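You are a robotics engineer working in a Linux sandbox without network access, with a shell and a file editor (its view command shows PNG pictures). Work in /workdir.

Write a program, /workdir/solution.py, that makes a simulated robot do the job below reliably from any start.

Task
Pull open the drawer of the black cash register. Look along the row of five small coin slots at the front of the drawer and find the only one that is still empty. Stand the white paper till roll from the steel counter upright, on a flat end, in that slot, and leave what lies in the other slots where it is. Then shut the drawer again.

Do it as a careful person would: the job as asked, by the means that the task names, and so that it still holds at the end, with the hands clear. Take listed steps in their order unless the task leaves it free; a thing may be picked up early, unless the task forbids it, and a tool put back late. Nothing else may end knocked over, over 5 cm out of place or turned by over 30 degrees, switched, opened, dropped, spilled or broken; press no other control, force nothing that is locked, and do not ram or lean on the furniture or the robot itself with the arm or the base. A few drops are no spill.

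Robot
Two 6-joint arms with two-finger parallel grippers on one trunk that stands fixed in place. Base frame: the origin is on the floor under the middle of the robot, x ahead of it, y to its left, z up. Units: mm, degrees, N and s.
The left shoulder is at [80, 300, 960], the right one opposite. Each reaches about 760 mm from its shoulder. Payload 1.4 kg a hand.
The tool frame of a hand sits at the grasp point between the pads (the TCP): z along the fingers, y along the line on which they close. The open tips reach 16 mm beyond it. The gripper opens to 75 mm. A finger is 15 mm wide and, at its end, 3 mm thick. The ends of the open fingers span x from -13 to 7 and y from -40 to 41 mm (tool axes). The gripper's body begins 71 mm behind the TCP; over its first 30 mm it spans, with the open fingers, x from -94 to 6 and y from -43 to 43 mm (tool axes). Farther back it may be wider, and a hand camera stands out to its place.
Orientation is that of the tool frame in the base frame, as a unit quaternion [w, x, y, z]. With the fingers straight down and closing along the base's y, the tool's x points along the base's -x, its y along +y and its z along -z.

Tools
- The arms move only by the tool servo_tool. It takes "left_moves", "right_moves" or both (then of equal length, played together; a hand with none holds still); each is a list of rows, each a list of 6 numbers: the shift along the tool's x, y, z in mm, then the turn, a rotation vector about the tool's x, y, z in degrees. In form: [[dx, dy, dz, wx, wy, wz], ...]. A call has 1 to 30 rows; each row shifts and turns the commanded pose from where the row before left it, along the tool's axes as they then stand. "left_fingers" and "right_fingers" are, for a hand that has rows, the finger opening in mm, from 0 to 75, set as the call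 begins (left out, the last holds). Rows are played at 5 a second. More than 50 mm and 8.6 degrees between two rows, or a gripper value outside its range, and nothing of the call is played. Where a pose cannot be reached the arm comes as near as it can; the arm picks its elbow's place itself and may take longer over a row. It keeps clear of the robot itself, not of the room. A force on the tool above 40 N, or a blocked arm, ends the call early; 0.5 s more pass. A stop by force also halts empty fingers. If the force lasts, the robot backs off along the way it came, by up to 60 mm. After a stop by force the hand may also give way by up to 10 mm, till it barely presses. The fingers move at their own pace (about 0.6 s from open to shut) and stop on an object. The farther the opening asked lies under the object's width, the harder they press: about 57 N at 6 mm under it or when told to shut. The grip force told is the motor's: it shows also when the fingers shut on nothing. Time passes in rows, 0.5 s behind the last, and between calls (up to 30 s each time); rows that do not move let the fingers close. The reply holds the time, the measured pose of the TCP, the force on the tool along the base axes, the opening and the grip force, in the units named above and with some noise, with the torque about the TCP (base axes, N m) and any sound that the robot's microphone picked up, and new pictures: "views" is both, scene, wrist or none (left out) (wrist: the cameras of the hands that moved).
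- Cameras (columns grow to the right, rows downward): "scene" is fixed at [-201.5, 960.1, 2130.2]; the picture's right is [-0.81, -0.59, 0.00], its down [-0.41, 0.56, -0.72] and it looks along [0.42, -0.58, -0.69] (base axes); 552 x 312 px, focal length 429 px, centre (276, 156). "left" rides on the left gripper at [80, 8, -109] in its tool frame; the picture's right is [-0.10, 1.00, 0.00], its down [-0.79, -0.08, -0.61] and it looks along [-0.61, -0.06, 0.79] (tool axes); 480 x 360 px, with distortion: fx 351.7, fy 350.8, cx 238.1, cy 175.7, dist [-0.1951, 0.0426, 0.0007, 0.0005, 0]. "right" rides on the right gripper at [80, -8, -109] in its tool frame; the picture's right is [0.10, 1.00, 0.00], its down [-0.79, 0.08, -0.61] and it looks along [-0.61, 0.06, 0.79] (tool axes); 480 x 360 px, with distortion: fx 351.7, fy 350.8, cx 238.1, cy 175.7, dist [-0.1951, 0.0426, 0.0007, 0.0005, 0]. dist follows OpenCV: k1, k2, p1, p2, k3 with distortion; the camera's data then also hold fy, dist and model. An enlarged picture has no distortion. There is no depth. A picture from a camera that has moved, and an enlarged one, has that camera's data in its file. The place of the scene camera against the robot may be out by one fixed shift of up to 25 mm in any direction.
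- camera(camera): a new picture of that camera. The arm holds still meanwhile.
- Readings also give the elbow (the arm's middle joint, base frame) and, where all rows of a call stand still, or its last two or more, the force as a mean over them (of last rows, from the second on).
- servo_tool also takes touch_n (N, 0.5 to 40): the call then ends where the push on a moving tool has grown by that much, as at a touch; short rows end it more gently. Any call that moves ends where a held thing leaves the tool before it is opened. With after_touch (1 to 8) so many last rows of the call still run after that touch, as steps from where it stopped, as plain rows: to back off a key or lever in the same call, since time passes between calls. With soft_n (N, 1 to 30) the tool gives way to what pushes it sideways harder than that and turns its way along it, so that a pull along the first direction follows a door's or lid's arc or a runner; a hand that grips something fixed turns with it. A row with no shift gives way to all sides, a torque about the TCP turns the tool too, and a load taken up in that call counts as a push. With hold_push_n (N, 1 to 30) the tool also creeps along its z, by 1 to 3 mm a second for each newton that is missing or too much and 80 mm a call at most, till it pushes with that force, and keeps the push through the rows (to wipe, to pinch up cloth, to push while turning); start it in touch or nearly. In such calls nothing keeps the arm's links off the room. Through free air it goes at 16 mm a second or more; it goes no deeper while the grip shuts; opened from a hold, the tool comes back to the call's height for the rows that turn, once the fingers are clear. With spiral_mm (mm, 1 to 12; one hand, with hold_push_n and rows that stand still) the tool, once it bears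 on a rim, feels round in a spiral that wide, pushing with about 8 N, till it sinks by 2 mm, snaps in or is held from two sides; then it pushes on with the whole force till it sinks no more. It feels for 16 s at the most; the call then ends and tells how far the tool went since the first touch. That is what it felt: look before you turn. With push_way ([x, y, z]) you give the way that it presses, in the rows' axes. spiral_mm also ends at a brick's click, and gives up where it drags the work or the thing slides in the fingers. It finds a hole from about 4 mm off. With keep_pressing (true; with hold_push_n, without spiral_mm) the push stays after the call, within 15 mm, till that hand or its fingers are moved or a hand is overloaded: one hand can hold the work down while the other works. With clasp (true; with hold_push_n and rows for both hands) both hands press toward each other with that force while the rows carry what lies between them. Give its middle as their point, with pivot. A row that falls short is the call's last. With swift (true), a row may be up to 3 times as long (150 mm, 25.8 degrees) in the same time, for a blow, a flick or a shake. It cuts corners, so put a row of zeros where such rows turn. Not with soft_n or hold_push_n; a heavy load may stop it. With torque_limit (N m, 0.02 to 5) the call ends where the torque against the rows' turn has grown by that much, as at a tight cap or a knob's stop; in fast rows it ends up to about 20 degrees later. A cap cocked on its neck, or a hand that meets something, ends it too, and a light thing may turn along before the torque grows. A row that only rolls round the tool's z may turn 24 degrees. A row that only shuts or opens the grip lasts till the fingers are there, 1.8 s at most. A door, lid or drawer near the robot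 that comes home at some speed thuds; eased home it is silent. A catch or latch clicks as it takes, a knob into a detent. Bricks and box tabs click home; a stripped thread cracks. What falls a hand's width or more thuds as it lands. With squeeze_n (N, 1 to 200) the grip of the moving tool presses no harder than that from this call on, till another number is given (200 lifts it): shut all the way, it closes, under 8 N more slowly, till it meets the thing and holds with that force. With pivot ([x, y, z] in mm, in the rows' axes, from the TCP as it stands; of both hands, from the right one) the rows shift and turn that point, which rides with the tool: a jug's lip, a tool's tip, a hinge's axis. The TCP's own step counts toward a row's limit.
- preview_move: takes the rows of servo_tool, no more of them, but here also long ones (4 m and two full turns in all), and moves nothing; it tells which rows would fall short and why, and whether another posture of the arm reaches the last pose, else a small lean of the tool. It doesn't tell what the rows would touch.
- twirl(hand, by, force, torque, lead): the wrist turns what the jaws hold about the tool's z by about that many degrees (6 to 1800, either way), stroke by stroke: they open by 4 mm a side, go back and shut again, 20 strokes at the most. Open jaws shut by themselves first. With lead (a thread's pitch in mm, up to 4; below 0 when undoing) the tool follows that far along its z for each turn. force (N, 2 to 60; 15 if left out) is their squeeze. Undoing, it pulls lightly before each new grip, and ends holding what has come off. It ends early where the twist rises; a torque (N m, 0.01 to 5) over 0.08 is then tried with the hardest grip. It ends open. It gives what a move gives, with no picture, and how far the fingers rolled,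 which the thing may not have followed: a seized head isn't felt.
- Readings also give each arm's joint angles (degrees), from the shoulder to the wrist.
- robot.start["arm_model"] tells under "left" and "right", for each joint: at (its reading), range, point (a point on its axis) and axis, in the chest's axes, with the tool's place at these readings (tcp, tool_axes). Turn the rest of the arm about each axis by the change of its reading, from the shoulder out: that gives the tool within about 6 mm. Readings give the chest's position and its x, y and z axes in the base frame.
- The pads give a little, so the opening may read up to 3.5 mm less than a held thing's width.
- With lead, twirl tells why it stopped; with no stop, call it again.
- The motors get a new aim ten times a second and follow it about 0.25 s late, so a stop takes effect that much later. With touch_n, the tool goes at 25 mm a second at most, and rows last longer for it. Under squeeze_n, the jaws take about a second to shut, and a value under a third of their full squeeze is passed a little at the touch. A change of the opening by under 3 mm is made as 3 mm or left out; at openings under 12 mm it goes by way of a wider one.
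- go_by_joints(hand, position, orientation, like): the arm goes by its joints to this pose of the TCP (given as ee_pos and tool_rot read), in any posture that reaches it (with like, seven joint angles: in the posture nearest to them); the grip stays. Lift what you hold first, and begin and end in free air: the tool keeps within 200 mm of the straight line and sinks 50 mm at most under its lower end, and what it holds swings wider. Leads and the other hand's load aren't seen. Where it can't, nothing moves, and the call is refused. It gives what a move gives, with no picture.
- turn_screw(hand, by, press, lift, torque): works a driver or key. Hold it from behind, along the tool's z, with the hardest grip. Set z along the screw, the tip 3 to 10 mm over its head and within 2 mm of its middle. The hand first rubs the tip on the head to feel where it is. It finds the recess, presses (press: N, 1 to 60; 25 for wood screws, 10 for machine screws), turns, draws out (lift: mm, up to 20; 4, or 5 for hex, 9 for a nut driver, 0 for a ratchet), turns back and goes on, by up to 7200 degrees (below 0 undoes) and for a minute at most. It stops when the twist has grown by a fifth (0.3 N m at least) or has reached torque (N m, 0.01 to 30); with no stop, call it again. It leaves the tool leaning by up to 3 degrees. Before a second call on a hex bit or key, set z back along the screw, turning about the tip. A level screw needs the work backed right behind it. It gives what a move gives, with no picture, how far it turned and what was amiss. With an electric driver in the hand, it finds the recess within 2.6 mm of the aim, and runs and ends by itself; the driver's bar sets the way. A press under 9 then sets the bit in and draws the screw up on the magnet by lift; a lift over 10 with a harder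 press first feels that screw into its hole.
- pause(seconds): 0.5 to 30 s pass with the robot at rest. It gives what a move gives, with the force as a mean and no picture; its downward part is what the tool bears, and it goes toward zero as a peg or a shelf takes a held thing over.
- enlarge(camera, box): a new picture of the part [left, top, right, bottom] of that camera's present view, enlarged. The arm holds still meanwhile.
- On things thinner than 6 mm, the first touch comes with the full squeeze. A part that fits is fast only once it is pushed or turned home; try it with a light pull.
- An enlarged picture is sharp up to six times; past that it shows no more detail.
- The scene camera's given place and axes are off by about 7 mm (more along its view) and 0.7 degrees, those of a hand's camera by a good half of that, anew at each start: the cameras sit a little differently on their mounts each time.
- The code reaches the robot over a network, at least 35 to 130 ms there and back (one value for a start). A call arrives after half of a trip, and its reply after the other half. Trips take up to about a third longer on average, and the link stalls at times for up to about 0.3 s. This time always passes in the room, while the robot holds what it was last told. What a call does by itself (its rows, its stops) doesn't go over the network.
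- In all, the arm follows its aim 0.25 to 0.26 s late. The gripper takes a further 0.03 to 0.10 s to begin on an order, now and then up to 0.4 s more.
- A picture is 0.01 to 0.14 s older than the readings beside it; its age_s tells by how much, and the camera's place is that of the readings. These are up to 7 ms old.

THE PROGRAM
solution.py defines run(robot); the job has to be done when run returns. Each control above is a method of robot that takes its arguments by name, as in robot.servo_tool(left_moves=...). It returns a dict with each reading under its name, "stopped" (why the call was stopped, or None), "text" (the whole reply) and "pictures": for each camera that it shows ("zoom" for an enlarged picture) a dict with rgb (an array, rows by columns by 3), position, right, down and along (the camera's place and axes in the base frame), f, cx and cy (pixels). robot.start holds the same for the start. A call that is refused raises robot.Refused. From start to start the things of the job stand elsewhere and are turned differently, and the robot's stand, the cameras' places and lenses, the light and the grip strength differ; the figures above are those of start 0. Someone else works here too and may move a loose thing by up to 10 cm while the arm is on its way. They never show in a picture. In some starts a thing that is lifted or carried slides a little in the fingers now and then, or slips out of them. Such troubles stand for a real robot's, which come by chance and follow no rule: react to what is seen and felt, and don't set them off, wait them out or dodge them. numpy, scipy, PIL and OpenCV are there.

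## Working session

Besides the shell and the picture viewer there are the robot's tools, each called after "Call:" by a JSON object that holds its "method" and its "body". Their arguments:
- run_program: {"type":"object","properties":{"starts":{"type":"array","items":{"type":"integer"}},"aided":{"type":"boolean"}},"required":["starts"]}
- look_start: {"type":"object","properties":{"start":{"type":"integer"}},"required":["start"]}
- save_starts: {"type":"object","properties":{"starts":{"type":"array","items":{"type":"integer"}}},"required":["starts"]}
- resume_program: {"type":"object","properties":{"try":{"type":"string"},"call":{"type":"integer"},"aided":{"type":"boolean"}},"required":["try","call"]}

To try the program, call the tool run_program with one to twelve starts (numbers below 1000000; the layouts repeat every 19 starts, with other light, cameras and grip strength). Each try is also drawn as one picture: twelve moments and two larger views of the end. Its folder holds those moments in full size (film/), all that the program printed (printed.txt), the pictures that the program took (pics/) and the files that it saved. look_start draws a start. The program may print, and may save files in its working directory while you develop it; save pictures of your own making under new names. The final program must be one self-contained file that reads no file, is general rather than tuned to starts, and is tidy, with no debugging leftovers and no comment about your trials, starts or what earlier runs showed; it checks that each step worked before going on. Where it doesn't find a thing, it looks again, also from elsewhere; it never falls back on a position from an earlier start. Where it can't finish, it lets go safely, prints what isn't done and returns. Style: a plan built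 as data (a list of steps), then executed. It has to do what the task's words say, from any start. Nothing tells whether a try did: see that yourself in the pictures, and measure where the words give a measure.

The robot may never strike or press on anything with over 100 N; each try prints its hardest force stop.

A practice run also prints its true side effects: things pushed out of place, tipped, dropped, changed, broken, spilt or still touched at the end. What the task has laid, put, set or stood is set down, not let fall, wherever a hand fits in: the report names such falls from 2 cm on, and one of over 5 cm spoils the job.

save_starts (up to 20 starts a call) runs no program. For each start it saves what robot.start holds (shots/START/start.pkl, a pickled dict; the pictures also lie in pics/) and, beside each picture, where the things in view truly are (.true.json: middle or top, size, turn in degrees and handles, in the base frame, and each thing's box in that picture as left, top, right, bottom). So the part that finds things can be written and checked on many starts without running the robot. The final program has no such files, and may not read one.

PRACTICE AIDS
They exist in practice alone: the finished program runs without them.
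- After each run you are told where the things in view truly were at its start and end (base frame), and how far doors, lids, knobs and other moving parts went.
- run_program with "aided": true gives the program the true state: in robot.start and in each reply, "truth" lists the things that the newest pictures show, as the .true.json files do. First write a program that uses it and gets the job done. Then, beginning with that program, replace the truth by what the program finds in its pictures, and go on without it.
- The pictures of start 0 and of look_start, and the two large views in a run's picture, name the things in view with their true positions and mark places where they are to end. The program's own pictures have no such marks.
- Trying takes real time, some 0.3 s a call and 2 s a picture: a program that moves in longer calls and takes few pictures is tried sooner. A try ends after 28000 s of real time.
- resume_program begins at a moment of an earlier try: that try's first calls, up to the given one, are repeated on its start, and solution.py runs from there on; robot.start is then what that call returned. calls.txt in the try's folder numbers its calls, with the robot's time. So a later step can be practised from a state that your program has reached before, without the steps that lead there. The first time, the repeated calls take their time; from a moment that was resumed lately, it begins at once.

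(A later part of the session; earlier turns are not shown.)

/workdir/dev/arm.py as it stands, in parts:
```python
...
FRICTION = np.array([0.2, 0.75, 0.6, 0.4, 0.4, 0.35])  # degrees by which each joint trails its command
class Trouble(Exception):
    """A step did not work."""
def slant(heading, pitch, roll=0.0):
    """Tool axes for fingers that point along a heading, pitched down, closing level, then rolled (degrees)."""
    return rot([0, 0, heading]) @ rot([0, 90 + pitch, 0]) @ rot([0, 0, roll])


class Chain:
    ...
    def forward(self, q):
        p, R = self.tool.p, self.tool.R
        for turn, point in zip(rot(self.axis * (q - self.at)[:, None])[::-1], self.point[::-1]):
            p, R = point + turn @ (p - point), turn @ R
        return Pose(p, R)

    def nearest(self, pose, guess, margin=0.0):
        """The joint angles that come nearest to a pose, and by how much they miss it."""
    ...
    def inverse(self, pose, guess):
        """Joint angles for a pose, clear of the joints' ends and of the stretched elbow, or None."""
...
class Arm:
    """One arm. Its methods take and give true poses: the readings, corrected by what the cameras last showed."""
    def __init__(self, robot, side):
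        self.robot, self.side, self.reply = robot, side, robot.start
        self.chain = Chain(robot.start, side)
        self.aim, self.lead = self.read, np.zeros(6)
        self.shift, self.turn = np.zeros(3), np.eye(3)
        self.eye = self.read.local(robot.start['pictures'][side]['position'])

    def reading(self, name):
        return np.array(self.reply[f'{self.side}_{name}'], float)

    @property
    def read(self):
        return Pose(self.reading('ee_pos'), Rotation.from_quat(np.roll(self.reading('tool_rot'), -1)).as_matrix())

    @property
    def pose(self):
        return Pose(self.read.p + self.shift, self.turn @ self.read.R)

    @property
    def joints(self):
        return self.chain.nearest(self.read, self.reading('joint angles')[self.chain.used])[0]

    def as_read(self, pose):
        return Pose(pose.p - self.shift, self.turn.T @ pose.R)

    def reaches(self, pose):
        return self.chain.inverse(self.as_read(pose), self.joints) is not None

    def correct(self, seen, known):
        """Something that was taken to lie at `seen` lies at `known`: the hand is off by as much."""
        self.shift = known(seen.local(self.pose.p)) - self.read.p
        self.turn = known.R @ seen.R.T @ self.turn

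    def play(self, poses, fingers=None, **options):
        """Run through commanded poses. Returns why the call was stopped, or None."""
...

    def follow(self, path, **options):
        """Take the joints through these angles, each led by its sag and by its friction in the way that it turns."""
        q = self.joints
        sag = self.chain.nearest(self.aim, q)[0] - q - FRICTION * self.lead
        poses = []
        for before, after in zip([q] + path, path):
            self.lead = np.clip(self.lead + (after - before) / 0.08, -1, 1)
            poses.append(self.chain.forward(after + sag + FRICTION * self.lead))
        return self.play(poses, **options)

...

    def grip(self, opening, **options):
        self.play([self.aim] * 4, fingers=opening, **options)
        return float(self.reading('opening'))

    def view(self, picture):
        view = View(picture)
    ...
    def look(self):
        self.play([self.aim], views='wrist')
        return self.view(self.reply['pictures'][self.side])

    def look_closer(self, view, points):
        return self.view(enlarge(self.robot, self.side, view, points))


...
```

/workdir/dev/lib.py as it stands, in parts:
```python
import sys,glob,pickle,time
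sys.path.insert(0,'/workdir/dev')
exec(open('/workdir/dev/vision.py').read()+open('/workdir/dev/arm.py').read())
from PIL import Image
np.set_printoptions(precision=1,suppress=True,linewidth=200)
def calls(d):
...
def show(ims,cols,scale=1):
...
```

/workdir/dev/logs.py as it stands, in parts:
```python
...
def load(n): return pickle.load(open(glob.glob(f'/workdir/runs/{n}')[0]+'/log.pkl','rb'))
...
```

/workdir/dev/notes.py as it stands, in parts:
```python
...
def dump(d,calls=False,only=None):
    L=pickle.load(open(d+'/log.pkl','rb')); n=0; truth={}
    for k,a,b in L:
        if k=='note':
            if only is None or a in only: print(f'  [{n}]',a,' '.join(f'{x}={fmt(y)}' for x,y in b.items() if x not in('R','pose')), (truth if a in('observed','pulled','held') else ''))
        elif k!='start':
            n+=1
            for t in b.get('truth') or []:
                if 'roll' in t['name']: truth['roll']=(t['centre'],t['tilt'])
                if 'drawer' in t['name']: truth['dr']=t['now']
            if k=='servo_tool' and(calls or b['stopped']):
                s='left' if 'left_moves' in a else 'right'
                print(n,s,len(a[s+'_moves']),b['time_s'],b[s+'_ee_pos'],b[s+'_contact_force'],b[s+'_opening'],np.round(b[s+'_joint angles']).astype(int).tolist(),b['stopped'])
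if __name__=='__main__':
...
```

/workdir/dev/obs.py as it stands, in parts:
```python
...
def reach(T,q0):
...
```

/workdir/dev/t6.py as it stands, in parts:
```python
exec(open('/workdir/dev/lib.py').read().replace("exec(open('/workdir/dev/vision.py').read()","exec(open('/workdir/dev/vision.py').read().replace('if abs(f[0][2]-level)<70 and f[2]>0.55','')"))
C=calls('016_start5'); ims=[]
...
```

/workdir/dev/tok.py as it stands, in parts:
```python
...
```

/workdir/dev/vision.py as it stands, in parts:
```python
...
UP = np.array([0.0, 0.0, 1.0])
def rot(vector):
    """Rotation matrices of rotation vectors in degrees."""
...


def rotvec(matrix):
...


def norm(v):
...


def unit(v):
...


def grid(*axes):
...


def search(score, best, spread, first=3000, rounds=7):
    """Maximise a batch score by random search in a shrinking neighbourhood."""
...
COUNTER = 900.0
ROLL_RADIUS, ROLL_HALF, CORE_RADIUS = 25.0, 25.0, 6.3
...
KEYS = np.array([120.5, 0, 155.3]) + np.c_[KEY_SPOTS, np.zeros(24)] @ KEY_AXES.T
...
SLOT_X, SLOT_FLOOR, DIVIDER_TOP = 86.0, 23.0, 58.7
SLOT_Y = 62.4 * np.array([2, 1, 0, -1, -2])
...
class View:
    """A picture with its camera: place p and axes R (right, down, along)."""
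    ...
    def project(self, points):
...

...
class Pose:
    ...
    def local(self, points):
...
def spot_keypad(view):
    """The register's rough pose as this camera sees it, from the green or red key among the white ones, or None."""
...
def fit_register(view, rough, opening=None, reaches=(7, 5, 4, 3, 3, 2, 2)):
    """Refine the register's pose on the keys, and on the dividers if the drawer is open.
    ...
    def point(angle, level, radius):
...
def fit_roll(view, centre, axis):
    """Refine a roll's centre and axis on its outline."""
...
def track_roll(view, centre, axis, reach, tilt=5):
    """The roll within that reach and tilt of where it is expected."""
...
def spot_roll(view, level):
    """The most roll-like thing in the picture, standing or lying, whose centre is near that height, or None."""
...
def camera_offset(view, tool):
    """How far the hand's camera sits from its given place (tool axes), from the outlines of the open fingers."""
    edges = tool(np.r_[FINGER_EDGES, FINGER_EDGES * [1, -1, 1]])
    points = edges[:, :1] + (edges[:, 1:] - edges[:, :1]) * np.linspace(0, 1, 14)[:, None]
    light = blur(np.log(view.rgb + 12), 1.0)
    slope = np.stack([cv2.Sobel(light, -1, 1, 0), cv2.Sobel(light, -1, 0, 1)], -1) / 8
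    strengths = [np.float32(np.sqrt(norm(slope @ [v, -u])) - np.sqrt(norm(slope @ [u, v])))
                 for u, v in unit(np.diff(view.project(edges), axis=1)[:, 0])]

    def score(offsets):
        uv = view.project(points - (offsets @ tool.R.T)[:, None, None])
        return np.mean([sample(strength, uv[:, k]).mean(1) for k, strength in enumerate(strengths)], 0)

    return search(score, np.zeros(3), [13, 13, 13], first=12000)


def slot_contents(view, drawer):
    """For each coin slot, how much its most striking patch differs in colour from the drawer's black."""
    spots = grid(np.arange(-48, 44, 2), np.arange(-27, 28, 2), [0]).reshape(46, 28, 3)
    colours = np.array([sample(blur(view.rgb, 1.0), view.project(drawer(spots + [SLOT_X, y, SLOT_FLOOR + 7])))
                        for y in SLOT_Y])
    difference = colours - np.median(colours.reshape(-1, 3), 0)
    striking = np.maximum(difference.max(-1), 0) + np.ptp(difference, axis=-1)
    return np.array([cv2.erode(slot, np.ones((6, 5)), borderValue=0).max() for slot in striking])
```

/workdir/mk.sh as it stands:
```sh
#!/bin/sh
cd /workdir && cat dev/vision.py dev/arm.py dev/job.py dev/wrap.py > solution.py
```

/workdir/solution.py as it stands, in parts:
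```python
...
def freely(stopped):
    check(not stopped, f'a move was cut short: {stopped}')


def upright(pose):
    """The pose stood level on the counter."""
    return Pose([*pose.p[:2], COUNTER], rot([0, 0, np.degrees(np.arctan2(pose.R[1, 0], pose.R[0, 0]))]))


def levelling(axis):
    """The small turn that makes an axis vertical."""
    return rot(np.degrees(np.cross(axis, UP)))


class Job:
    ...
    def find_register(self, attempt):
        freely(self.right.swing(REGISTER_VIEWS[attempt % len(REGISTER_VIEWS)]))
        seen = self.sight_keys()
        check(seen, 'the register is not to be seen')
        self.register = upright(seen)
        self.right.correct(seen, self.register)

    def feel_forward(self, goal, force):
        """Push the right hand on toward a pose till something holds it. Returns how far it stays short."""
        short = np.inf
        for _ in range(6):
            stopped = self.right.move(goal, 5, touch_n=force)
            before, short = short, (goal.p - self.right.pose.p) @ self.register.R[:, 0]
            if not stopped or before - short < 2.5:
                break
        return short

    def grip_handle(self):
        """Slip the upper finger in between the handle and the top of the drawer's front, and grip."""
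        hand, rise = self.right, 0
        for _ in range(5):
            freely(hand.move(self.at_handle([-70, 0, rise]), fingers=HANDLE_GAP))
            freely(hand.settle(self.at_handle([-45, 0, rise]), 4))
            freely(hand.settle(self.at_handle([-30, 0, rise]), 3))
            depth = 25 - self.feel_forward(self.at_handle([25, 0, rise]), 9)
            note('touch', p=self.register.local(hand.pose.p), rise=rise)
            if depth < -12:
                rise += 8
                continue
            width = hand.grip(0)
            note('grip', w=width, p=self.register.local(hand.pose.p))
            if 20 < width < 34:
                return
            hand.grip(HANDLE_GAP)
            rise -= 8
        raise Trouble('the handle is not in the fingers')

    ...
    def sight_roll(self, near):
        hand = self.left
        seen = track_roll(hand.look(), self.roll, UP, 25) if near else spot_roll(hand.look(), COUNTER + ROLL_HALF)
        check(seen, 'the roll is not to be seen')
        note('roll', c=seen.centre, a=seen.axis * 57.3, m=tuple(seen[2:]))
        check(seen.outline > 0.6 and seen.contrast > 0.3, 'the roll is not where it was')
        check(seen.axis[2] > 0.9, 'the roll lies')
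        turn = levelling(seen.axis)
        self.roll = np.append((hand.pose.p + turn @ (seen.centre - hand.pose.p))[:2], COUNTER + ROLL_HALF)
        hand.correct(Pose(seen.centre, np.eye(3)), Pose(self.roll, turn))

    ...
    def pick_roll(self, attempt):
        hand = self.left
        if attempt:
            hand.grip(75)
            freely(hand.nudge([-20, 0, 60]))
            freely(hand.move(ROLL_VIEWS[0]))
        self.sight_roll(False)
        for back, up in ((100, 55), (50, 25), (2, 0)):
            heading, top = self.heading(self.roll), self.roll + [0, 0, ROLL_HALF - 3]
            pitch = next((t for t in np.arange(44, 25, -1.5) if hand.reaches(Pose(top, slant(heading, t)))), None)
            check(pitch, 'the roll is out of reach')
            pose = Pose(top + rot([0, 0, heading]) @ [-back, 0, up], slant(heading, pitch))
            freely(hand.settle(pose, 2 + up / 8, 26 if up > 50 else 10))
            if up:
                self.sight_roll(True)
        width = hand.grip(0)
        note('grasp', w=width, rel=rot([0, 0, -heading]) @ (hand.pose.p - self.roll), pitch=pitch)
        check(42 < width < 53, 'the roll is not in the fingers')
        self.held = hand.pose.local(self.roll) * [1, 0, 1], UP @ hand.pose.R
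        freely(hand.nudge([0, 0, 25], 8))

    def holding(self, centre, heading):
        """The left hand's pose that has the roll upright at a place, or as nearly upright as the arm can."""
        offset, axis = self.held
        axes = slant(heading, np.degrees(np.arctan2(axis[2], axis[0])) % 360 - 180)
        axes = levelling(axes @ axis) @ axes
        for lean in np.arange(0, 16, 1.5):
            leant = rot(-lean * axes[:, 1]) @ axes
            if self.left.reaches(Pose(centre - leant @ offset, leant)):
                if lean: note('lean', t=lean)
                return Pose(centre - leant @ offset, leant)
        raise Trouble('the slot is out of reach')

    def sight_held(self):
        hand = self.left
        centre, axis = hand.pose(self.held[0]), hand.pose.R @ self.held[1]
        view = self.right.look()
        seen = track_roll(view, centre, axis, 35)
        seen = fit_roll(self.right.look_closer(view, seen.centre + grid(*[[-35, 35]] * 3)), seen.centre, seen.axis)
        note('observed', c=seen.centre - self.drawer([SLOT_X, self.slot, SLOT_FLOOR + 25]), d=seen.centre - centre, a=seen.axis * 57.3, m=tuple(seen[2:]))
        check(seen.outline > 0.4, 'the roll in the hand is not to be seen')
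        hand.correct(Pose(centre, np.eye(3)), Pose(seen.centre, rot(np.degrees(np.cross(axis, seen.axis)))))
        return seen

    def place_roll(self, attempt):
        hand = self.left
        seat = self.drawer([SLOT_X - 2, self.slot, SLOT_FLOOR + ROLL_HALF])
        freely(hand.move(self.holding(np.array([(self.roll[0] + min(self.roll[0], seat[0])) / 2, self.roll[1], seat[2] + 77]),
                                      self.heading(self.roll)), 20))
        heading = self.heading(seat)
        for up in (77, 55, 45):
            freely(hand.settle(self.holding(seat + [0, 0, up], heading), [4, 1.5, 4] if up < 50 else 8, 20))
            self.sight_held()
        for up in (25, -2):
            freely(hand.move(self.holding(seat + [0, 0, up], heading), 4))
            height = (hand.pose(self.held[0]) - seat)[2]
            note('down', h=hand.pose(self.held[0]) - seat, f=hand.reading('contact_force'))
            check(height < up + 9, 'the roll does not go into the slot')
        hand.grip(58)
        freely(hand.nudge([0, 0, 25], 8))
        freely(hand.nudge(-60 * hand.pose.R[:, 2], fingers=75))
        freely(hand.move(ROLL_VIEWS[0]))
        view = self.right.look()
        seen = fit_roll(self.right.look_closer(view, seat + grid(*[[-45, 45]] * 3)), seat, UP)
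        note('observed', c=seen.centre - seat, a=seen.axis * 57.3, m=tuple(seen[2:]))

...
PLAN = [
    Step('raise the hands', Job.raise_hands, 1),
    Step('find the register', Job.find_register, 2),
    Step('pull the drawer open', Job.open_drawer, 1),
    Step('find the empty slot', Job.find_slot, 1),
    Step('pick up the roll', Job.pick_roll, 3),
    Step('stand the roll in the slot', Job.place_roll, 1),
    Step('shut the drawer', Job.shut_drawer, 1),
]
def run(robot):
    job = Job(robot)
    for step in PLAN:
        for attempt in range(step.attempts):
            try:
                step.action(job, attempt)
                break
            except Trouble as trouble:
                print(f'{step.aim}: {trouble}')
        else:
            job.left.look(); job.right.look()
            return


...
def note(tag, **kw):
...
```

View /workdir/tmp/a.png

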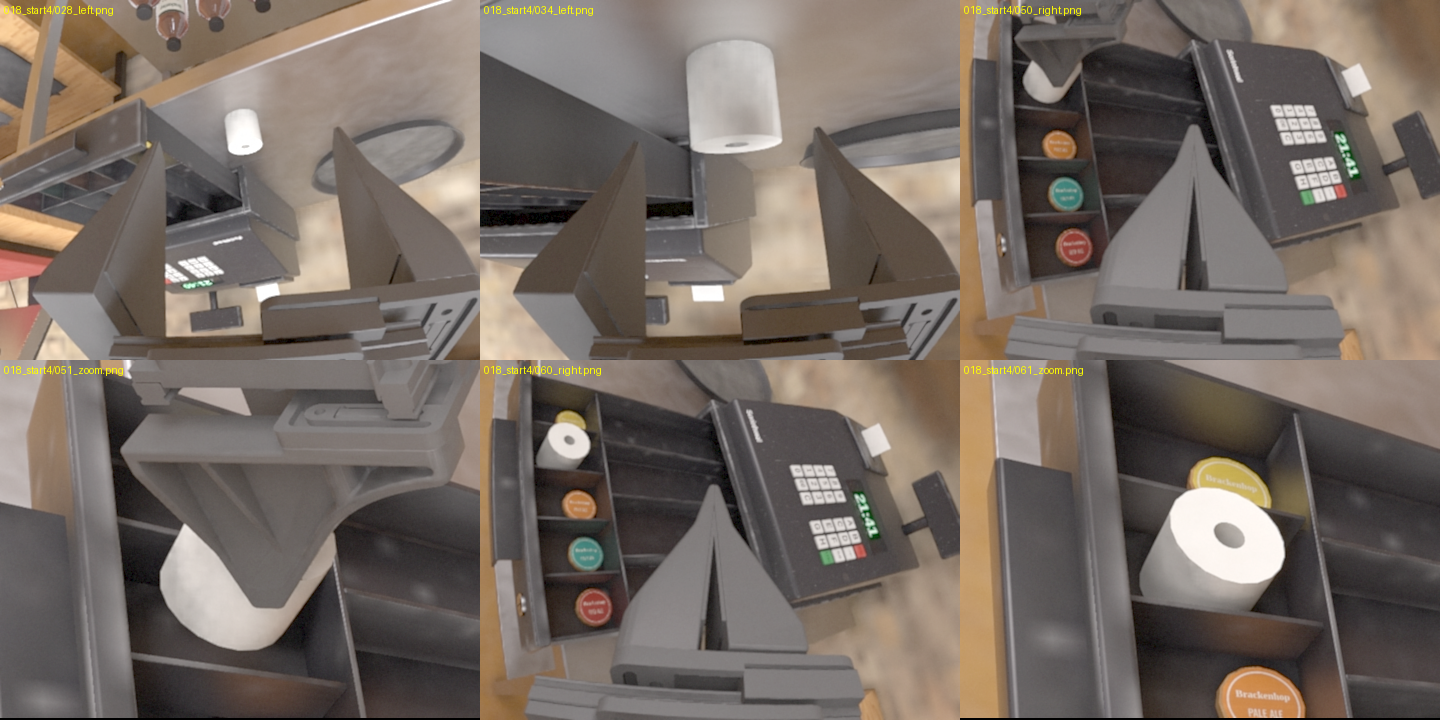

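```bash
cd /workdir && python3 - <<'E'
exec(open('/workdir/dev/lib.py').read())
import json
ims=[]
for s in (0,4,7):
    st=pickle.load(open(f'/workdir/shots/{s}/start.pkl','rb')); v=View(st['pictures']['scene'])
    for side in ('left','right'):
        T=Pose(st[side+'_ee_pos'],Rotation.from_quat(np.roll(st[side+'_tool_rot'],-1)).as_matrix())
        c=v.project(np.array(st['pictures'][side]['position'])).astype(int)
        crop=v.rgb[max(c[1]-45,0):c[1]+45,max(c[0]-45,0):c[0]+45]
        im=cv2.resize((255*(crop/255)**0.5).astype(np.uint8),None,fx=5,fy=5,interpolation=cv2.INTER_CUBIC); cv2.circle(im,(225,225),4,(255,0,0),-1)
        ims.append(im)
show(ims,3)
E
python3 - <<'E'
from PIL import Image
ims=[Image.open(f'/workdir/runs/018_start4/film/{f}').convert('RGB') for f in ('06_63s.png','08_80s.png')]
print(ims[0].size)
E
```

```text
(640, 400)
```

View /workdir/tmp/a.png

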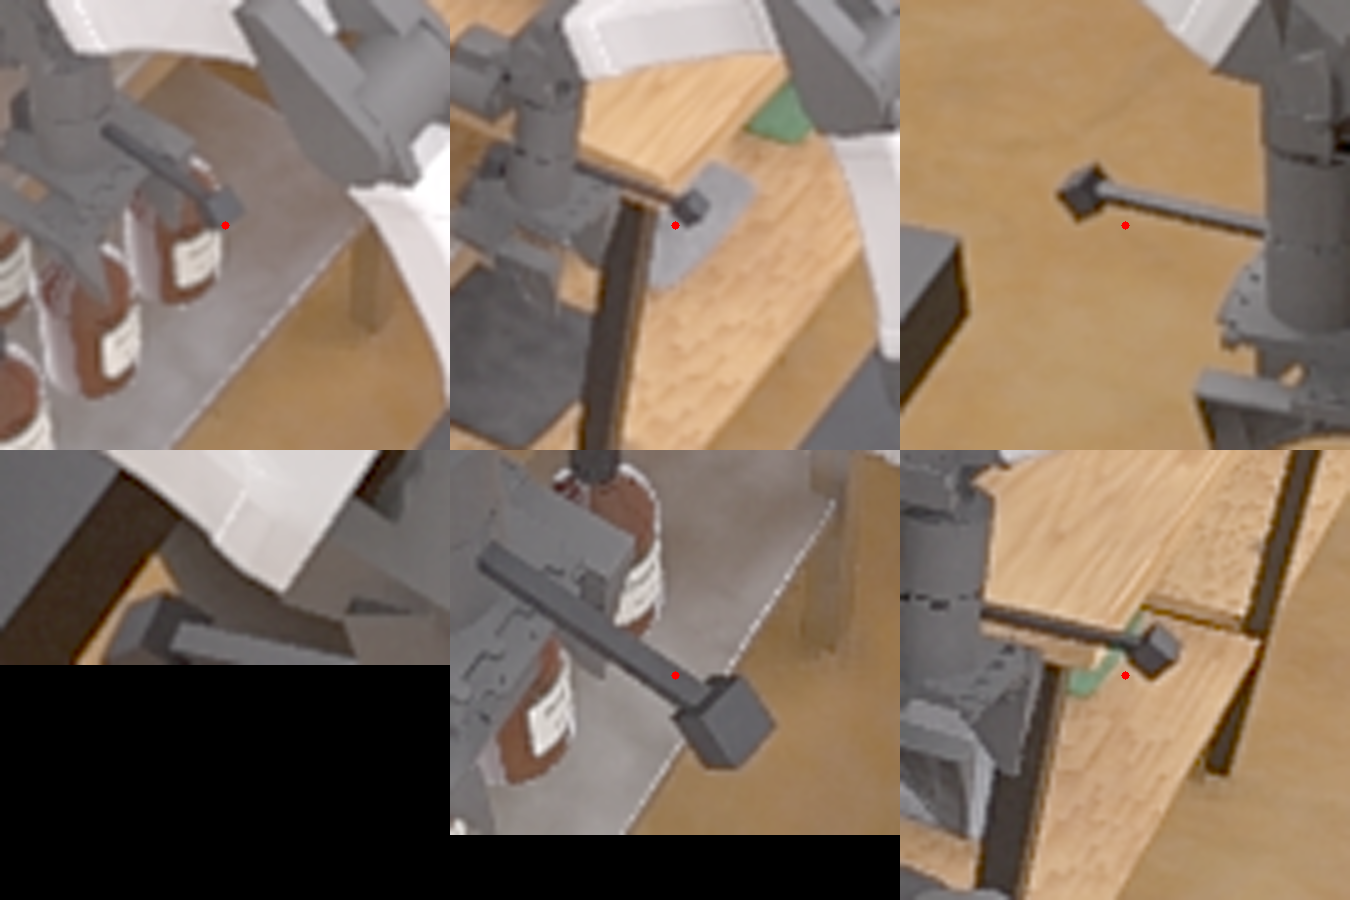

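```bash
cd /workdir && python3 - <<'E'
s=open('dev/arm.py').read()
a=s.index("    def follow(self"); b=s.index("    def grip(self")
s=s[:a]+'''    def follow(self, path, step, **options):
        """Take the joints along a path, easing in and out, by at most `step` mm a row.

        Each joint is led by its sag, and by its friction in the way that it turns."""
        poses, turn = [self.chain.forward(q) for q in path], min(step / 4, 4.5)
        lengths = [max(norm(b.p - a.p) / step, norm(rotvec(b.R @ a.R.T)) / turn, np.abs(change).max() / (1.2 * turn))
                   for a, b, change in zip(poses, poses[1:], np.diff(path, axis=0))]
        count = int(sum(lengths)) + 3
        pace = np.minimum(3, np.minimum(np.arange(count + 1) + 1, np.arange(count, -1, -1)))
        marks = np.cumsum(pace) / pace.sum() * sum(lengths)
        rows = np.transpose([np.interp(marks, np.cumsum([0] + lengths), joint) for joint in np.transpose(path)])
        sag = self.chain.nearest(self.aim, path[0])[0] - path[0] - FRICTION * self.lead
        aims = []
        for before, after in zip([path[0], *rows], rows):
            self.lead = np.clip(self.lead + (after - before) / 0.08, -1, 1)
            aims.append(self.chain.forward(after + sag + FRICTION * self.lead))
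        return self.play(aims, **options)

    def move(self, pose, step=26, **options):
        """Go straight to a pose."""
        start, goal = self.read, self.as_read(pose)
        turn = rotvec(goal.R @ start.R.T)
        path = [self.joints]
        for t in np.linspace(0, 1, int(max(norm(goal.p - start.p) / 15, norm(turn) / 4)) + 2)[1:]:
            path.append(self.chain.nearest(Pose(start.p + t * (goal.p - start.p), rot(t * turn) @ start.R), path[-1])[0])
        return self.follow(path, step, **options)

    def nudge(self, shift, step=20, **options):
        return self.move(Pose(self.pose.p + shift, self.pose.R), step, **options)

    def settle(self, pose, within, step=12):
        """Go to a pose, and correct the soft joints till they are within that much of it along each axis."""
        for _ in range(5):
            stopped = self.move(pose, step)
            if stopped or (np.abs(self.pose.p - pose.p) < within).all():
                return stopped
            step = min(step, 8)
        return None

    def swing(self, pose, **options):
        """Go to a pose along a straight line of the joints."""
        end = self.chain.inverse(self.as_read(pose), self.joints)
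        if end is None:
            raise Trouble(f'the {self.side} hand cannot reach {pose.p.round()}')
        return self.follow(np.linspace(self.joints, end, 40), 26, **options)

'''+s[b:]
s=s.replace('''    def reaches(self, pose):
        return self.chain.inverse(self.as_read(pose), self.joints) is not None
''','''    @property
    def width(self):
        return float(self.reading('opening'))

    def bend(self, pose):
        """The elbow's angle at a pose, or 0 if it is out of reach."""
        q = self.chain.inverse(self.as_read(pose), self.joints)
        return 0 if q is None else q[2]
''')
s=s.replace("        return float(self.reading('opening'))\n\n    def view","        return self.width\n\n    def view")
open('dev/arm.py','w').write(s)
E
cat > dev/job.py <<'E'


# ---------------------------------------------------------------- the job

REGISTER_VIEWS = [Pose([474, -295, 1290], slant(45, 13, 131)), Pose([420, -200, 1230], slant(15, 15, 100))]
ROLL_VIEWS = [Pose([325, 295, 1130], slant(-12, 60, 10)), Pose([237, 373, 1189], slant(20, 40, 96)),
              Pose([234, 213, 1166], slant(-33, 39, -108))]
HANDLE_AXES, HANDLE_HEIGHT, HANDLE_GAP = slant(0, 13, 88), 59, 54
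GRASP = np.array([0, 0, ROLL_HALF - 3])  # where the fingers hold the roll, from its centre


def check(condition, trouble):
    if not condition:
        raise Trouble(trouble)


def freely(stopped):
    check(not stopped, f'a move was cut short: {stopped}')


def upright(pose):
    """The pose stood level on the counter."""
    return Pose([*pose.p[:2], COUNTER], rot([0, 0, np.degrees(np.arctan2(pose.R[1, 0], pose.R[0, 0]))]))


def levelling(axis):
    """The small turn that makes an axis vertical."""
    return rot(np.degrees(np.cross(axis, UP)))


class Job:
    """What is known of the register and the roll, and the steps that change it.

    The right hand works the drawer and watches the slot; the left hand carries the roll."""

    def __init__(self, robot):
        self.robot, self.left, self.right = robot, Arm(robot, 'left'), Arm(robot, 'right')
        self.register = self.handle_bias = self.slot = self.roll = self.held = self.picked_at = None
        self.opening = 0.0

    @property
    def drawer(self):
        return Pose(self.register([-self.opening, 0, 0]), self.register.R)

    @property
    def seat(self):
        """Where the roll's centre is to be."""
        return self.drawer([SLOT_X - 2, self.slot, SLOT_FLOOR + ROLL_HALF])

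    def raise_hands(self, attempt):
        for hand in (self.left, self.right):
            freely(hand.move(Pose([*hand.pose.p[:2] - [10, 0], COUNTER + 145], slant(0, 68))))
        freely(self.left.move(ROLL_VIEWS[0]))

    # ---- the drawer

    def sight_keys(self):
        view = self.right.look()
        seen = spot_keypad(view)
        if seen is None:
            return None
        seen = fit_register(view, seen)[0]
        closer = self.right.look_closer(view, seen(KEYS.mean(0) + 1.35 * (KEYS - KEYS.mean(0))))
        seen, _, share, _ = fit_register(closer, seen)
        note('keys', share=share, p=seen.p, r=rotvec(seen.R))
        return seen if share > 0.6 else None

    def find_register(self, attempt):
        freely(self.right.swing(REGISTER_VIEWS[attempt % len(REGISTER_VIEWS)]))
        seen = self.sight_keys()
        check(seen, 'the register is not to be seen')
        self.register = upright(seen)
        self.right.correct(seen, self.register)

    def at_handle(self, shift):
        along = np.clip(-100 - self.register.p[1], -40, 40)
        return Pose(self.drawer(np.add([0, along, HANDLE_HEIGHT], shift)), self.register.R @ HANDLE_AXES)

    def feel_forward(self, goal, force):
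        """Push the right hand on toward a pose till something holds it.

        Returns how far it stays short, and whether a click was heard."""
        short, click = np.inf, False
        for _ in range(6):
            stopped = self.right.move(goal, 5, touch_n=force)
            before, short = short, (goal.p - self.right.pose.p) @ self.register.R[:, 0]
            click |= 'click' in self.right.reply['text']
            if not stopped or before - short < 2.5:
                break
        return short, click

    def take_handle(self, attempt):
        """Slip the upper finger in between the handle and the top of the drawer's front, and grip."""
        hand, rise = self.right, 0
        if self.opening:
            self.shut_drawer(0)
        freely(hand.swing(self.at_handle([-120, 30, 160]), fingers=HANDLE_GAP))
        seen = self.sight_keys()
        if seen is not None:
            hand.correct(seen, self.register)
        for _ in range(5):
            freely(hand.move(self.at_handle([-70, 0, rise])))
            freely(hand.settle(self.at_handle([-45, 0, rise]), 4))
            freely(hand.settle(self.at_handle([-30, 0, rise]), 3))
            short, _ = self.feel_forward(self.at_handle([25, 0, rise]), 9)
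            note('touch', p=self.register.local(hand.pose.p), rise=rise)
            if short > 37:
                rise += 8
            elif 20 < hand.grip(0) < 34:
                self.handle_bias = hand.shift + self.at_handle([0, 0, 0]).p - hand.pose.p, hand.turn
                return
            else:
                hand.grip(HANDLE_GAP)
                rise -= 8
        hand.nudge(-70 * self.register.R[:, 0])
        raise Trouble('the handle is not in the fingers')

    def pull_drawer(self, attempt):
        hand, start, out = self.right, self.right.pose, -self.register.R[:, 0]
        way = next((way for way in range(288, 230, -6) if hand.bend(Pose(start.p + way * out, start.R))), 230)
        for _ in range(3):
            stopped = hand.nudge((way - self.opening) * out, 14, soft_n=8)
            self.opening = (hand.pose.p - start.p) @ out
            if not stopped or hand.width < 20:
                break
        note('pulled', way=way, d=hand.pose.p - start.p, w=hand.width, f=hand.reading('contact_force'))
        kept = hand.width > 20
        self.handle_bias = hand.shift + self.at_handle([0, 0, 0]).p - hand.pose.p, hand.turn
        hand.grip(HANDLE_GAP)
        freely(hand.nudge(30 * out))
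        freely(hand.nudge([0, 0, 130] - 30 * out))
        check(kept and self.opening > 215, 'the drawer did not come out')

    def shut_drawer(self, attempt):
        hand = self.right
        hand.shift, hand.turn = self.handle_bias
        freely(hand.swing(self.at_handle([-10, 0, 130]), fingers=0))
        freely(hand.move(self.at_handle([-32, 0, 50])))
        freely(hand.settle(self.at_handle([-32, 0, 0]), 4))
        opening, self.opening = self.opening, 0.0
        if opening > 60:
            hand.move(self.at_handle([-70, 0, 0]), 11)
        for force in (14, 22, 30):
            short, click = self.feel_forward(self.at_handle([20, 0, 0]), force)
            note('shut', short=short, click=click, f=force, p=self.register.local(hand.pose.p))
            if click:
                break
        freely(hand.nudge(-70 * self.register.R[:, 0]))
        freely(hand.nudge([0, 0, 100]))
        self.opening = 0.0 if click or short < 48 else short - 41
        check(not self.opening, 'the drawer does not shut')

    # ---- the slots

    def watch(self, y, aside=0):
        """Take the right hand's camera to where it sees into the slot at that y, and return its view."""
        hand = self.right
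        place = self.drawer([SLOT_X - 47 + aside, y - 207, 306])
        freely(hand.swing(Pose(place, self.register.R @ slant(56 + aside / 4, 20, 142)), fingers=0))
        view = hand.look()
        seen = fit_register(view, spot_keypad(view) or self.register)[0]
        seen, opening, keys, dividers = fit_register(view, seen, self.opening, (10, 8, 5, 3, 3, 2))
        note('drawer', keys=keys, div=dividers, o=opening, p=seen.p, r=rotvec(seen.R))
        check(keys > 0.5 and dividers > 0.6, 'the slots are not to be seen')
        self.opening = opening
        hand.correct(seen, self.register)
        return hand.view(hand.reply['pictures'][hand.side])

    def find_slot(self, attempt):
        view = self.watch(SLOT_Y[1], (0, -30, 25)[attempt % 3])
        contents = slot_contents(view, self.drawer)
        note('contents', c=contents)
        emptiest, following = np.sort(contents)[:2]
        check(emptiest < 0.75 * following, 'no slot looks clearly empty')
        self.slot = SLOT_Y[contents.argmin()]
        if self.slot != SLOT_Y[1]:
            self.watch(self.slot)

    # ---- the roll

    def heading(self, point):
        x, y, _ = point - self.left.chain.point[0]
        return np.clip(np.degrees(np.arctan2(y, x)), -35, 35)

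    def note_roll(self, seen):
        """Take the roll to stand where it was seen; its true height and uprightness correct the hand."""
        hand = self.left
        note('roll', c=seen and seen.centre, a=seen and seen.axis * 57.3, m=seen and tuple(seen[2:]))
        check(seen and seen.outline > 0.6 and seen.contrast > 0.3, 'the roll is not to be seen there')
        check(seen.axis[2] > 0.9, 'the roll lies')
        turn = levelling(seen.axis)
        self.roll = np.append((hand.pose.p + turn @ (seen.centre - hand.pose.p))[:2], COUNTER + ROLL_HALF)
        hand.correct(Pose(seen.centre, np.eye(3)), Pose(self.roll, turn))

    def withdraw(self):
        """Open the left hand and take it up and back, clear of the roll."""
        hand = self.left
        if hand.pose.p[2] < COUNTER + 180:
            hand.grip(max(hand.width, 58))
            back = unit(hand.pose.R[:, 2] * [-1, -1, 0])
            hand.nudge(25 * UP + 5 * back, 8)
            hand.nudge(50 * UP + 45 * back, fingers=75)
        self.held = None

    def put_back(self):
        """Stand the roll, if it is held, where it was picked up."""
        hand = self.left
        if self.held and 40 < hand.width < 54:
            place = Pose(self.picked_at.p + hand.shift, hand.turn @ self.picked_at.R)
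            hand.nudge([0, 0, max(place.p[2] + 100 - hand.pose.p[2], 0)], 10)
            hand.move(Pose(place.p + 100 * UP - 30 * unit(place.R[:, 2] * [1, 1, 0]), place.R), 16)
            hand.move(Pose(place.p + 25 * UP, place.R), 10)
            hand.settle(Pose(place.p - 2 * UP, place.R), 4, 4)

    def find_roll(self, attempt):
        hand = self.left
        self.put_back()
        self.withdraw()
        hand.shift, hand.turn = np.zeros(3), np.eye(3)
        for place in ROLL_VIEWS:
            if norm(hand.pose.p - place.p) > 20:
                freely(hand.move(place) if hand.pose.p[2] < COUNTER + 180 else hand.swing(place))
            seen = spot_roll(hand.look(), COUNTER + ROLL_HALF)
            if seen:
                break
        self.note_roll(seen)

    def grasp(self):
        """The steepest grasp of the roll that leaves the elbow well bent there and at the slot."""
        places = self.roll + GRASP + 10 * UP, self.seat + GRASP + 35 * UP
        ease = {pitch: min(50, *(self.left.bend(Pose(place, slant(self.heading(place), pitch))) for place in places))
                for pitch in np.arange(27.5, 45, 1.5)}
        pitch = max(ease, key=lambda pitch: ease[pitch] + 0.3 * pitch)
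        check(ease[pitch], 'the roll or the slot is out of reach')
        return Pose(self.roll + GRASP, slant(self.heading(self.roll), pitch))

    def pick_roll(self, attempt):
        hand = self.left
        for back, up in ((100, 55), (50, 25), (2, 0)):
            grasp = self.grasp()
            place = grasp.p + up * UP - back * unit(grasp.R[:, 2] * [1, 1, 0])
            freely(hand.settle(Pose(place, grasp.R), 2 + up / 8, 26 if up > 50 else 10))
            if up:
                self.note_roll(track_roll(hand.look(), self.roll, UP, 25))
        view = hand.look()
        note('between', r=tuple(fit_roll(view, self.roll, UP)), exp=self.roll)
        check(42 < hand.grip(0) < 53, 'the roll is not in the fingers')
        note('grasp', w=hand.width, rel=hand.pose.p - self.roll, pitch=np.degrees(np.arcsin(-grasp.R[2, 2])), q=hand.joints)
        self.held, self.picked_at = (hand.pose.local(self.roll) * [1, 0, 1], UP @ hand.pose.R), hand.read
        self.carry(self.roll + 25 * UP - 5 * unit(grasp.R[:, 2] * [1, 1, 0]), 10, 8)

    def carry(self, centre, within, step):
        """Take the held roll to a place, upright or as nearly so as the arm can."""
        hand, (offset, axis) = self.left, self.held
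        axes = slant(self.heading(centre), np.degrees(np.arctan2(axis[2], axis[0])) % 360 - 180)
        axes = levelling(axes @ axis) @ axes
        leant = [rot(-lean * axes[:, 1]) @ axes for lean in np.arange(0, 16, 1.5)]
        poses = [Pose(centre - R @ offset, R) for R in leant]
        pose = next((pose for pose in poses if hand.bend(pose) > 36), None) or max(poses, key=hand.bend)
        check(hand.bend(pose), 'the slot is out of reach')
        stopped = hand.settle(pose, within, step)
        note('carry', lean=poses.index(pose) * 1.5, q=hand.joints, e=hand.pose.p - pose.p, w=hand.width)
        check(hand.width > 40 and 'left the tool' not in (stopped or ''), 'the roll slipped out of the fingers')
        freely(stopped)

    def sight_held(self):
        """Correct the left hand by where the right hand's camera sees the roll in it."""
        hand = self.left
        centre, axis = hand.pose(self.held[0]), hand.pose.R @ self.held[1]
        view = self.right.look()
        seen = track_roll(view, centre, axis, 35)
        seen = fit_roll(self.right.look_closer(view, seen.centre + grid(*[[-35, 35]] * 3)), seen.centre, seen.axis)
        note('observed', c=seen.centre - self.seat, d=seen.centre - centre, a=seen.axis * 57.3, m=tuple(seen[2:]))
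        check(seen.outline > 0.4, 'the roll in the hand is not to be seen')
        hand.correct(Pose(centre, np.eye(3)), Pose(seen.centre, rot(np.degrees(np.cross(axis, seen.axis)))))
        return seen

    def bring_roll(self, attempt):
        seat = self.seat
        self.carry(np.array([(self.roll[0] + min(self.roll[0], seat[0])) / 2, self.roll[1], seat[2] + 77]), np.inf, 20)
        for up in (77, 55):
            self.carry(seat + up * UP, 8, 20)
            self.sight_held()

    def lower_roll(self, attempt):
        hand, seat = self.left, self.seat
        for _ in range(4):
            self.carry(seat + 45 * UP, [4, 1.5, 4], 12)
            seen = self.sight_held()
            if (np.abs(self.drawer.local(seen.centre) - self.drawer.local(seat))[:2] > [9, 3]).any():
                continue
            for up in (25, -2):
                self.carry(seat + up * UP, np.inf, 4)
                note('down', h=hand.pose(self.held[0]) - seat, f=hand.reading('contact_force'))
                if hand.pose(self.held[0])[2] > seat[2] + up + 9:
                    break
            else:
                return
        raise Trouble('the roll does not go into the slot')

    def leave_roll(self, attempt):
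        self.withdraw()
        freely(self.left.move(ROLL_VIEWS[0]))
        view = self.right.look()
        seen = track_roll(view, self.seat, UP, 14)
        seen = fit_roll(self.right.look_closer(view, self.seat + grid(*[[-45, 45]] * 3)), seen.centre, seen.axis)
        note('observed', c=seen.centre - self.seat, a=seen.axis * 57.3, m=tuple(seen[2:]))
        off = np.abs(self.drawer.local(seen.centre) - self.drawer.local(self.seat))
        check(seen.outline > 0.35 and seen.core > 0.5 and seen.axis[2] > 0.98 and (off < [28, 10, 8]).all(),
              'the roll does not stand in the slot')

    def let_go(self):
        self.put_back()
        self.withdraw()


Step = namedtuple('Step', 'aim action tries retry_from')
PLAN = [
    Step('raise the hands', Job.raise_hands, 2, Job.raise_hands),
    Step('find the register', Job.find_register, 4, Job.find_register),
    Step('take the handle', Job.take_handle, 3, Job.find_register),
    Step('pull the drawer open', Job.pull_drawer, 3, Job.take_handle),
    Step('find the empty slot', Job.find_slot, 3, Job.find_slot),
    Step('find the roll', Job.find_roll, 2, Job.find_roll),
    Step('pick up the roll', Job.pick_roll, 6, Job.find_roll),
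    Step('bring the roll over the slot', Job.bring_roll, 4, Job.find_roll),
    Step('lower the roll into the slot', Job.lower_roll, 3, Job.find_roll),
    Step('leave the roll standing', Job.leave_roll, 1, Job.find_roll),
    Step('shut the drawer', Job.shut_drawer, 3, Job.shut_drawer),
]


def run(robot):
    job, failures, index = Job(robot), [0] * len(PLAN), 0
    while index < len(PLAN):
        step = PLAN[index]
        try:
            step.action(job, failures[index])
            index += 1
        except (Trouble, robot.Refused) as trouble:
            print(f'{step.aim}: {trouble}')
            note('trouble', step=step.aim, why=str(trouble)[:80])
            failures[index] += 1
            if failures[index] == step.tries:
                job.let_go()
                print('Not done: ' + '; '.join(step.aim for step in PLAN[index:]))
                return
            index = [other.action for other in PLAN].index(step.retry_from)
    print('The roll stands in the empty slot and the drawer is shut.')
E
python3 - <<'E'
s=open('/workdir/dev/arm.py').read()
s=s.replace("""        self.eye = self.read.local(robot.start['pictures'][side]['position'])
""","""        view = View(robot.start['pictures'][side])
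        self.eye = self.read.local(view.p) + camera_offset(view, self.read)
""")
open('/workdir/dev/arm.py','w').write(s)
s=open('/workdir/dev/vision.py').read()
s=s.replace("return search(score, np.zeros(3), [13, 13, 13], first=12000)","return search(score, np.zeros(3), [13, 13, 13], first=12000)[0]")
open('/workdir/dev/vision.py','w').write(s)
s=open('/workdir/dev/notes.py').read()
s=s.replace("if k=='servo_tool' and(calls or b['stopped']):","if k=='servo_tool' and(calls or (b['stopped'] and 'as much as was asked' not in b['stopped'])):").replace("b['stopped'])\nif","(b['stopped'] or '')[:70])\nif")
open('/workdir/dev/notes.py','w').write(s)
E
./mk.sh && python3 -c "import ast;ast.parse(open('solution.py').read())"
```

```text
(no output)
```

Call:
{"method": "run_program", "body": {"starts": [3,17,13], "aided": true}}

```text
start 3: the program ran to its end; ended at 131 s after 58 calls; force stops 0; side effects: none; picture: runs/019_start3/film.png
truly, at the start (base frame, mm): cash register cash drawer middle [875.0, -150.0, 936.0], slid to 0.0 (shut 0.0, open 300.0); till roll middle [666.0, 126.0, 925.0], turned -39.0 degrees
truly, at the end (base frame, mm): cash register cash drawer middle [875.0, -150.0, 936.0], slid to -0.0 (shut 0.0, open 300.0); till roll middle [808.0, -88.0, 948.0], turned -61.0 degrees; cash register one key middle [850.0, -125.0, 1061.0], slid to -0.0 (shut 0.0, open 2.0); beer token middle [814.0, -150.0, 926.0], turned 0.0 degrees; beer token middle [814.0, -25.0, 926.0], turned -1.0 degrees; cash register five key middle [873.0, -149.0, 1068.0], slid to -0.0 (shut 0.0, open 2.0); cash register void key middle [896.0, -269.0, 1076.0], slid to -0.0 (shut 0.0, open 2.0)
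truly, parts that move: cash register cash drawer slides from 0 (shut) to 300 (open) mm: 0 at the start, 0 to 290.8 on the way, -0 at the end; cash register cash key slides from 0 (shut) to 2 (open) mm: -0 at the start, -0 to -0 on the way, -0 at the end; cash register one key slides from 0 (shut) to 2 (open) mm: -0 at the start, -0 to -0 on the way, -0 at the end; cash register five key slides from 0 (shut) to 2 (open) mm: -0 at the start, -0 to -0 on the way, -0 at the end; cash register void key slides from 0 (shut) to 2 (open) mm: -0 at the start, -0 to -0 on the way, -0 at the end
The roll stands in the empty slot and the drawer is shut.

start 17: the program ran to its end; ended at 129 s after 57 calls; force stops 0; side effects: none; picture: runs/019_start17/film.png
truly, at the start (base frame, mm): cash register cash drawer middle [925.0, -100.0, 936.0], slid to 0.0 (shut 0.0, open 300.0); till roll middle [569.0, 252.0, 925.0], turned -3.0 degrees
truly, at the end (base frame, mm): cash register cash drawer middle [925.0, -100.0, 936.0], slid to -0.0 (shut 0.0, open 300.0); till roll middle [850.0, -38.0, 948.0], turned -32.0 degrees; beer token middle [849.0, -100.0, 926.0], turned 0.0 degrees; cash register one key middle [900.0, -75.0, 1061.0], slid to -0.0 (shut 0.0, open 2.0); cash register cash key middle [877.0, -219.0, 1054.0], slid to -0.0 (shut 0.0, open 2.0); beer token middle [849.0, 25.0, 926.0], turned 0.0 degrees; cash register five key middle [923.0, -99.0, 1068.0], slid to -0.0 (shut 0.0, open 2.0); cash register void key middle [946.0, -219.0, 1076.0], slid to -0.0 (shut 0.0, open 2.0)
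truly, parts that move: cash register cash drawer slides from 0 (shut) to 300 (open) mm: 0 at the start, 0 to 286.3 on the way, -0 at the end; cash register cash key slides from 0 (shut) to 2 (open) mm: -0 at the start, -0 to -0 on the way, -0 at the end; cash register one key slides from 0 (shut) to 2 (open) mm: -0 at the start, -0 to -0 on the way, -0 at the end; cash register five key slides from 0 (shut) to 2 (open) mm: -0 at the start, -0 to -0 on the way, -0 at the end; cash register void key slides from 0 (shut) to 2 (open) mm: -0 at the start, -0 to -0 on the way, -0 at the end
The roll stands in the empty slot and the drawer is shut.

start 13: the program ran to its end; ended at 134 s after 63 calls; force stops 0; side effects: none; picture: runs/019_start13/film.png
truly, at the start (base frame, mm): cash register cash drawer middle [825.0, -150.0, 936.0], slid to 0.0 (shut 0.0, open 300.0); till roll middle [478.0, 211.0, 925.0], turned 126.0 degrees; cash register cash key middle [777.0, -269.0, 1054.0], slid to -0.0 (shut 0.0, open 2.0)
truly, at the end (base frame, mm): cash register cash drawer middle [825.0, -150.0, 936.0], slid to -0.0 (shut 0.0, open 300.0); till roll middle [749.0, -86.0, 948.0], turned 109.0 degrees; cash register one key middle [800.0, -125.0, 1061.0], slid to -0.0 (shut 0.0, open 2.0); beer token middle [751.0, -150.0, 926.0], turned -1.0 degrees; beer token middle [751.0, -25.0, 926.0], turned -1.0 degrees; cash register five key middle [823.0, -149.0, 1068.0], slid to -0.0 (shut 0.0, open 2.0); cash register cash key middle [777.0, -269.0, 1054.0], slid to -0.0 (shut 0.0, open 2.0); cash register void key middle [846.0, -269.0, 1076.0], slid to -0.0 (shut 0.0, open 2.0)
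truly, parts that move: cash register cash drawer slides from 0 (shut) to 300 (open) mm: 0 at the start, 0 to 287.2 on the way, -0 at the end; cash register cash key slides from 0 (shut) to 2 (open) mm: -0 at the start, -0 to -0 on the way, -0 at the end; cash register void key slides from 0 (shut) to 2 (open) mm: -0 at the start, -0 to -0 on the way, -0 at the end; cash register one key slides from 0 (shut) to 2 (open) mm: -0 at the start, -0 to -0 on the way, -0 at the end; cash register five key slides from 0 (shut) to 2 (open) mm: -0 at the start, -0 to -0 on the way, -0 at the end
The roll stands in the empty slot and the drawer is shut.
```

```bash
cd /workdir && python3 dev/notes.py '019_start3' | cut -c1-230;  python3 dev/notes.py -oshut,between,carry,grasp '019_start17' | cut -c1-230; python3 dev/tok.py '019*'
```

```text
== 019_start3
  [6] keys share=0.93 p=[ 721.4 -157.8  916.5] r=[-1.8 -4.3  1. ] 
  [9] keys share=0.91 p=[ 722.6 -150.6  902. ] r=[2.4 1.6 1.5] 
  [14] touch p=[ 2.3 40.3 60.5] rise=0 
  [16] pulled way=288 d=[-291.     2.4   -2. ] w=27.40 f=[ 3.2  5.8 -0.7] {'dr': 290.5, 'roll': ([666.0, 126.0, 925.0], 0)}
  [21] drawer keys=0.92 div=1.00 o=289.96 p=[ 727.2 -170.5  896.9] r=[-1.8 -1.5  0.1] 
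  [21] contents c=[219.2  55.  234.2 144.7 155.3] 
  [22] roll c=[643.2 113.8 877.2] a=[ 2.9 -2.6 57.2] m=(1.00,1.00,0.56) 
  [24] roll c=[674.1 125.3 932.2] a=[ 0.8 -3.  57.2] m=(0.75,0.25,0.48) 
  [26] roll c=[677.9 127.9 923.5] a=[-0.7  0.2 57.3] m=(0.97,0.50,0.46) 
  [30] between r=([676.6 130.  927.5],[-0.1  0.1  1. ],0.66,0.50,0.28) exp=[677.3 128.1 925. ] 
  [31] grasp w=46.10 rel=[-1.1  0.7 23.2] pitch=33.50 q=[16.6 51.1 55.2 21.6 93.4 -3.1] 
  [32] carry lean=0.00 q=[16.7 49.2 53.7 25.2 93.4 -3.1] e=[-1.2  0.  -4.4] w=45.90 
  [33] carry lean=0.00 q=[19.1 29.3 69.2 30.2 93.8 -2.2] e=[-1.1  0.7 -3.1] w=45.90 
  [34] carry lean=0.00 q=[43.  44.4 42.8 42.2 97.5  2.6] e=[1.3 1.7 2.2] w=45.90 
  [36] observed c=[  2.7 -17.5  74.7] d=[  1.4 -19.   -4.5] a=[ 2.   0.4 57.3] m=(0.72,0.00,0.40) {'dr': 290.5, 'roll': ([501.0, -104.0, 1024.0], 2)}
  [37] carry lean=0.00 q=[42.4 36.9 61.7 30.  98.3  1.1] e=[-0.8 -0.1 -4.3] w=45.90 
  [39] observed c=[-2.7 -2.5 51.7] d=[-1.7 -2.6  1. ] a=[ 0.6 -0.2 57.3] m=(0.69,0.00,0.44) {'dr': 290.5, 'roll': ([496.0, -89.0, 1001.0], 1)}
  [40] carry lean=0.00 q=[42.2 35.9 65.  27.  97.7  0.4] e=[-1.9 -1.   1.6] w=45.90 
  [42] observed c=[-1.3 -0.2 46.4] d=[ 0.5  0.9 -0.2] a=[ 0.1  0.3 57.3] m=(0.69,0.00,0.44) {'dr': 290.5, 'roll': ([497.0, -88.0, 996.0], 0)}
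  [43] carry lean=0.00 q=[42.2 36.1 69.7 22.3 98.3  0.2] e=[-0.3  1.  -1.2] w=45.90 
  [43] down h=[-0.2  1.1 23.8] f=[ 0.7 -1.3  1.6] 
  [44] carry lean=0.00 q=[42.3 36.7 74.1 16.6 98.6  0.9] e=[ 1.  -1.1  3.4] w=45.90 
  [44] down h=[ 1.1 -1.3  1.4] f=[ 0.4 -0.4  3. ] 
  [50] observed c=[ 2.3 -0.9 -1. ] a=[-0.2 -0.8 57.3] m=(0.59,1.00,0.57) {'dr': 290.8, 'roll': ([501.0, -88.0, 948.0], 0)}
  [56] shut short=40.28 click=True f=14 p=[-20.3  33.   61.5] 
== 019_start17
  [29] between r=([574.6 249.6 925. ],[-0.  0.  1.],0.78,0.25,0.29) exp=[574.9 252.5 925. ] 
  [30] grasp w=48.80 rel=[-1.1  2.3 24.2] pitch=36.50 q=[  5.5  21.8 100.6   6.8  91.1  -0.8] 
  [31] carry lean=0.00 q=[ 5.8 19.3 98.7 12.3 91.2 -0.8] e=[-4.2  0.2 -6.1] w=48.80 
  [32] carry lean=0.00 q=[ 5.7 18.2 82.5 28.  91.  -0.7] e=[0.1 0.3 1. ] w=48.80 
  [33] carry lean=1.50 q=[33.9 46.7 38.4 42.8 89.2  0.1] e=[-1.5  0.3 -0. ] w=48.80 
  [36] carry lean=0.00 q=[34.2 41.3 52.3 35.  91.  -0. ] e=[ 1.3 -0.2 -2.3] w=48.80 
  [39] carry lean=0.00 q=[34.6 40.3 55.9 32.7 91.7 -1.3] e=[ 0.6  0.9 -2.4] w=48.80 
  [42] carry lean=0.00 q=[34.1 39.2 62.  27.  90.2  0.1] e=[-0.5 -0.9  1.7] w=48.80 
  [43] carry lean=0.00 q=[34.  38.8 68.8 20.  90.1 -0.5] e=[0.5 0.3 2.9] w=48.80 
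  [55] shut short=41.00 click=True f=14 p=[-21.    5.5  61.2] 
start13 0:(0, None, None) 7:(0, 0, None) 9:(0, None, None) 17:(287, None, None) 22:(287, 0, None) 49:(287, 0, -3) 59:(50, 0, -4) 60:(0, 9, 7) 60:heard: click
start17 0:(0, None, None) 7:(0, 0, None) 9:(0, None, None) 16:(286, None, None) 21:(286, 0, None) 44:(286, 0, -3) 53:(48, 1, -3) 54:(0, 7, 8) 54:heard: click
_start3 0:(0, None, None) 7:(0, 13, None) 9:(0, None, None) 16:(290, None, None) 21:(290, 13, None) 45:(291, 13, 0) 54:(48, 13, 0) 55:(0, 22, 16) 55:heard: click
```

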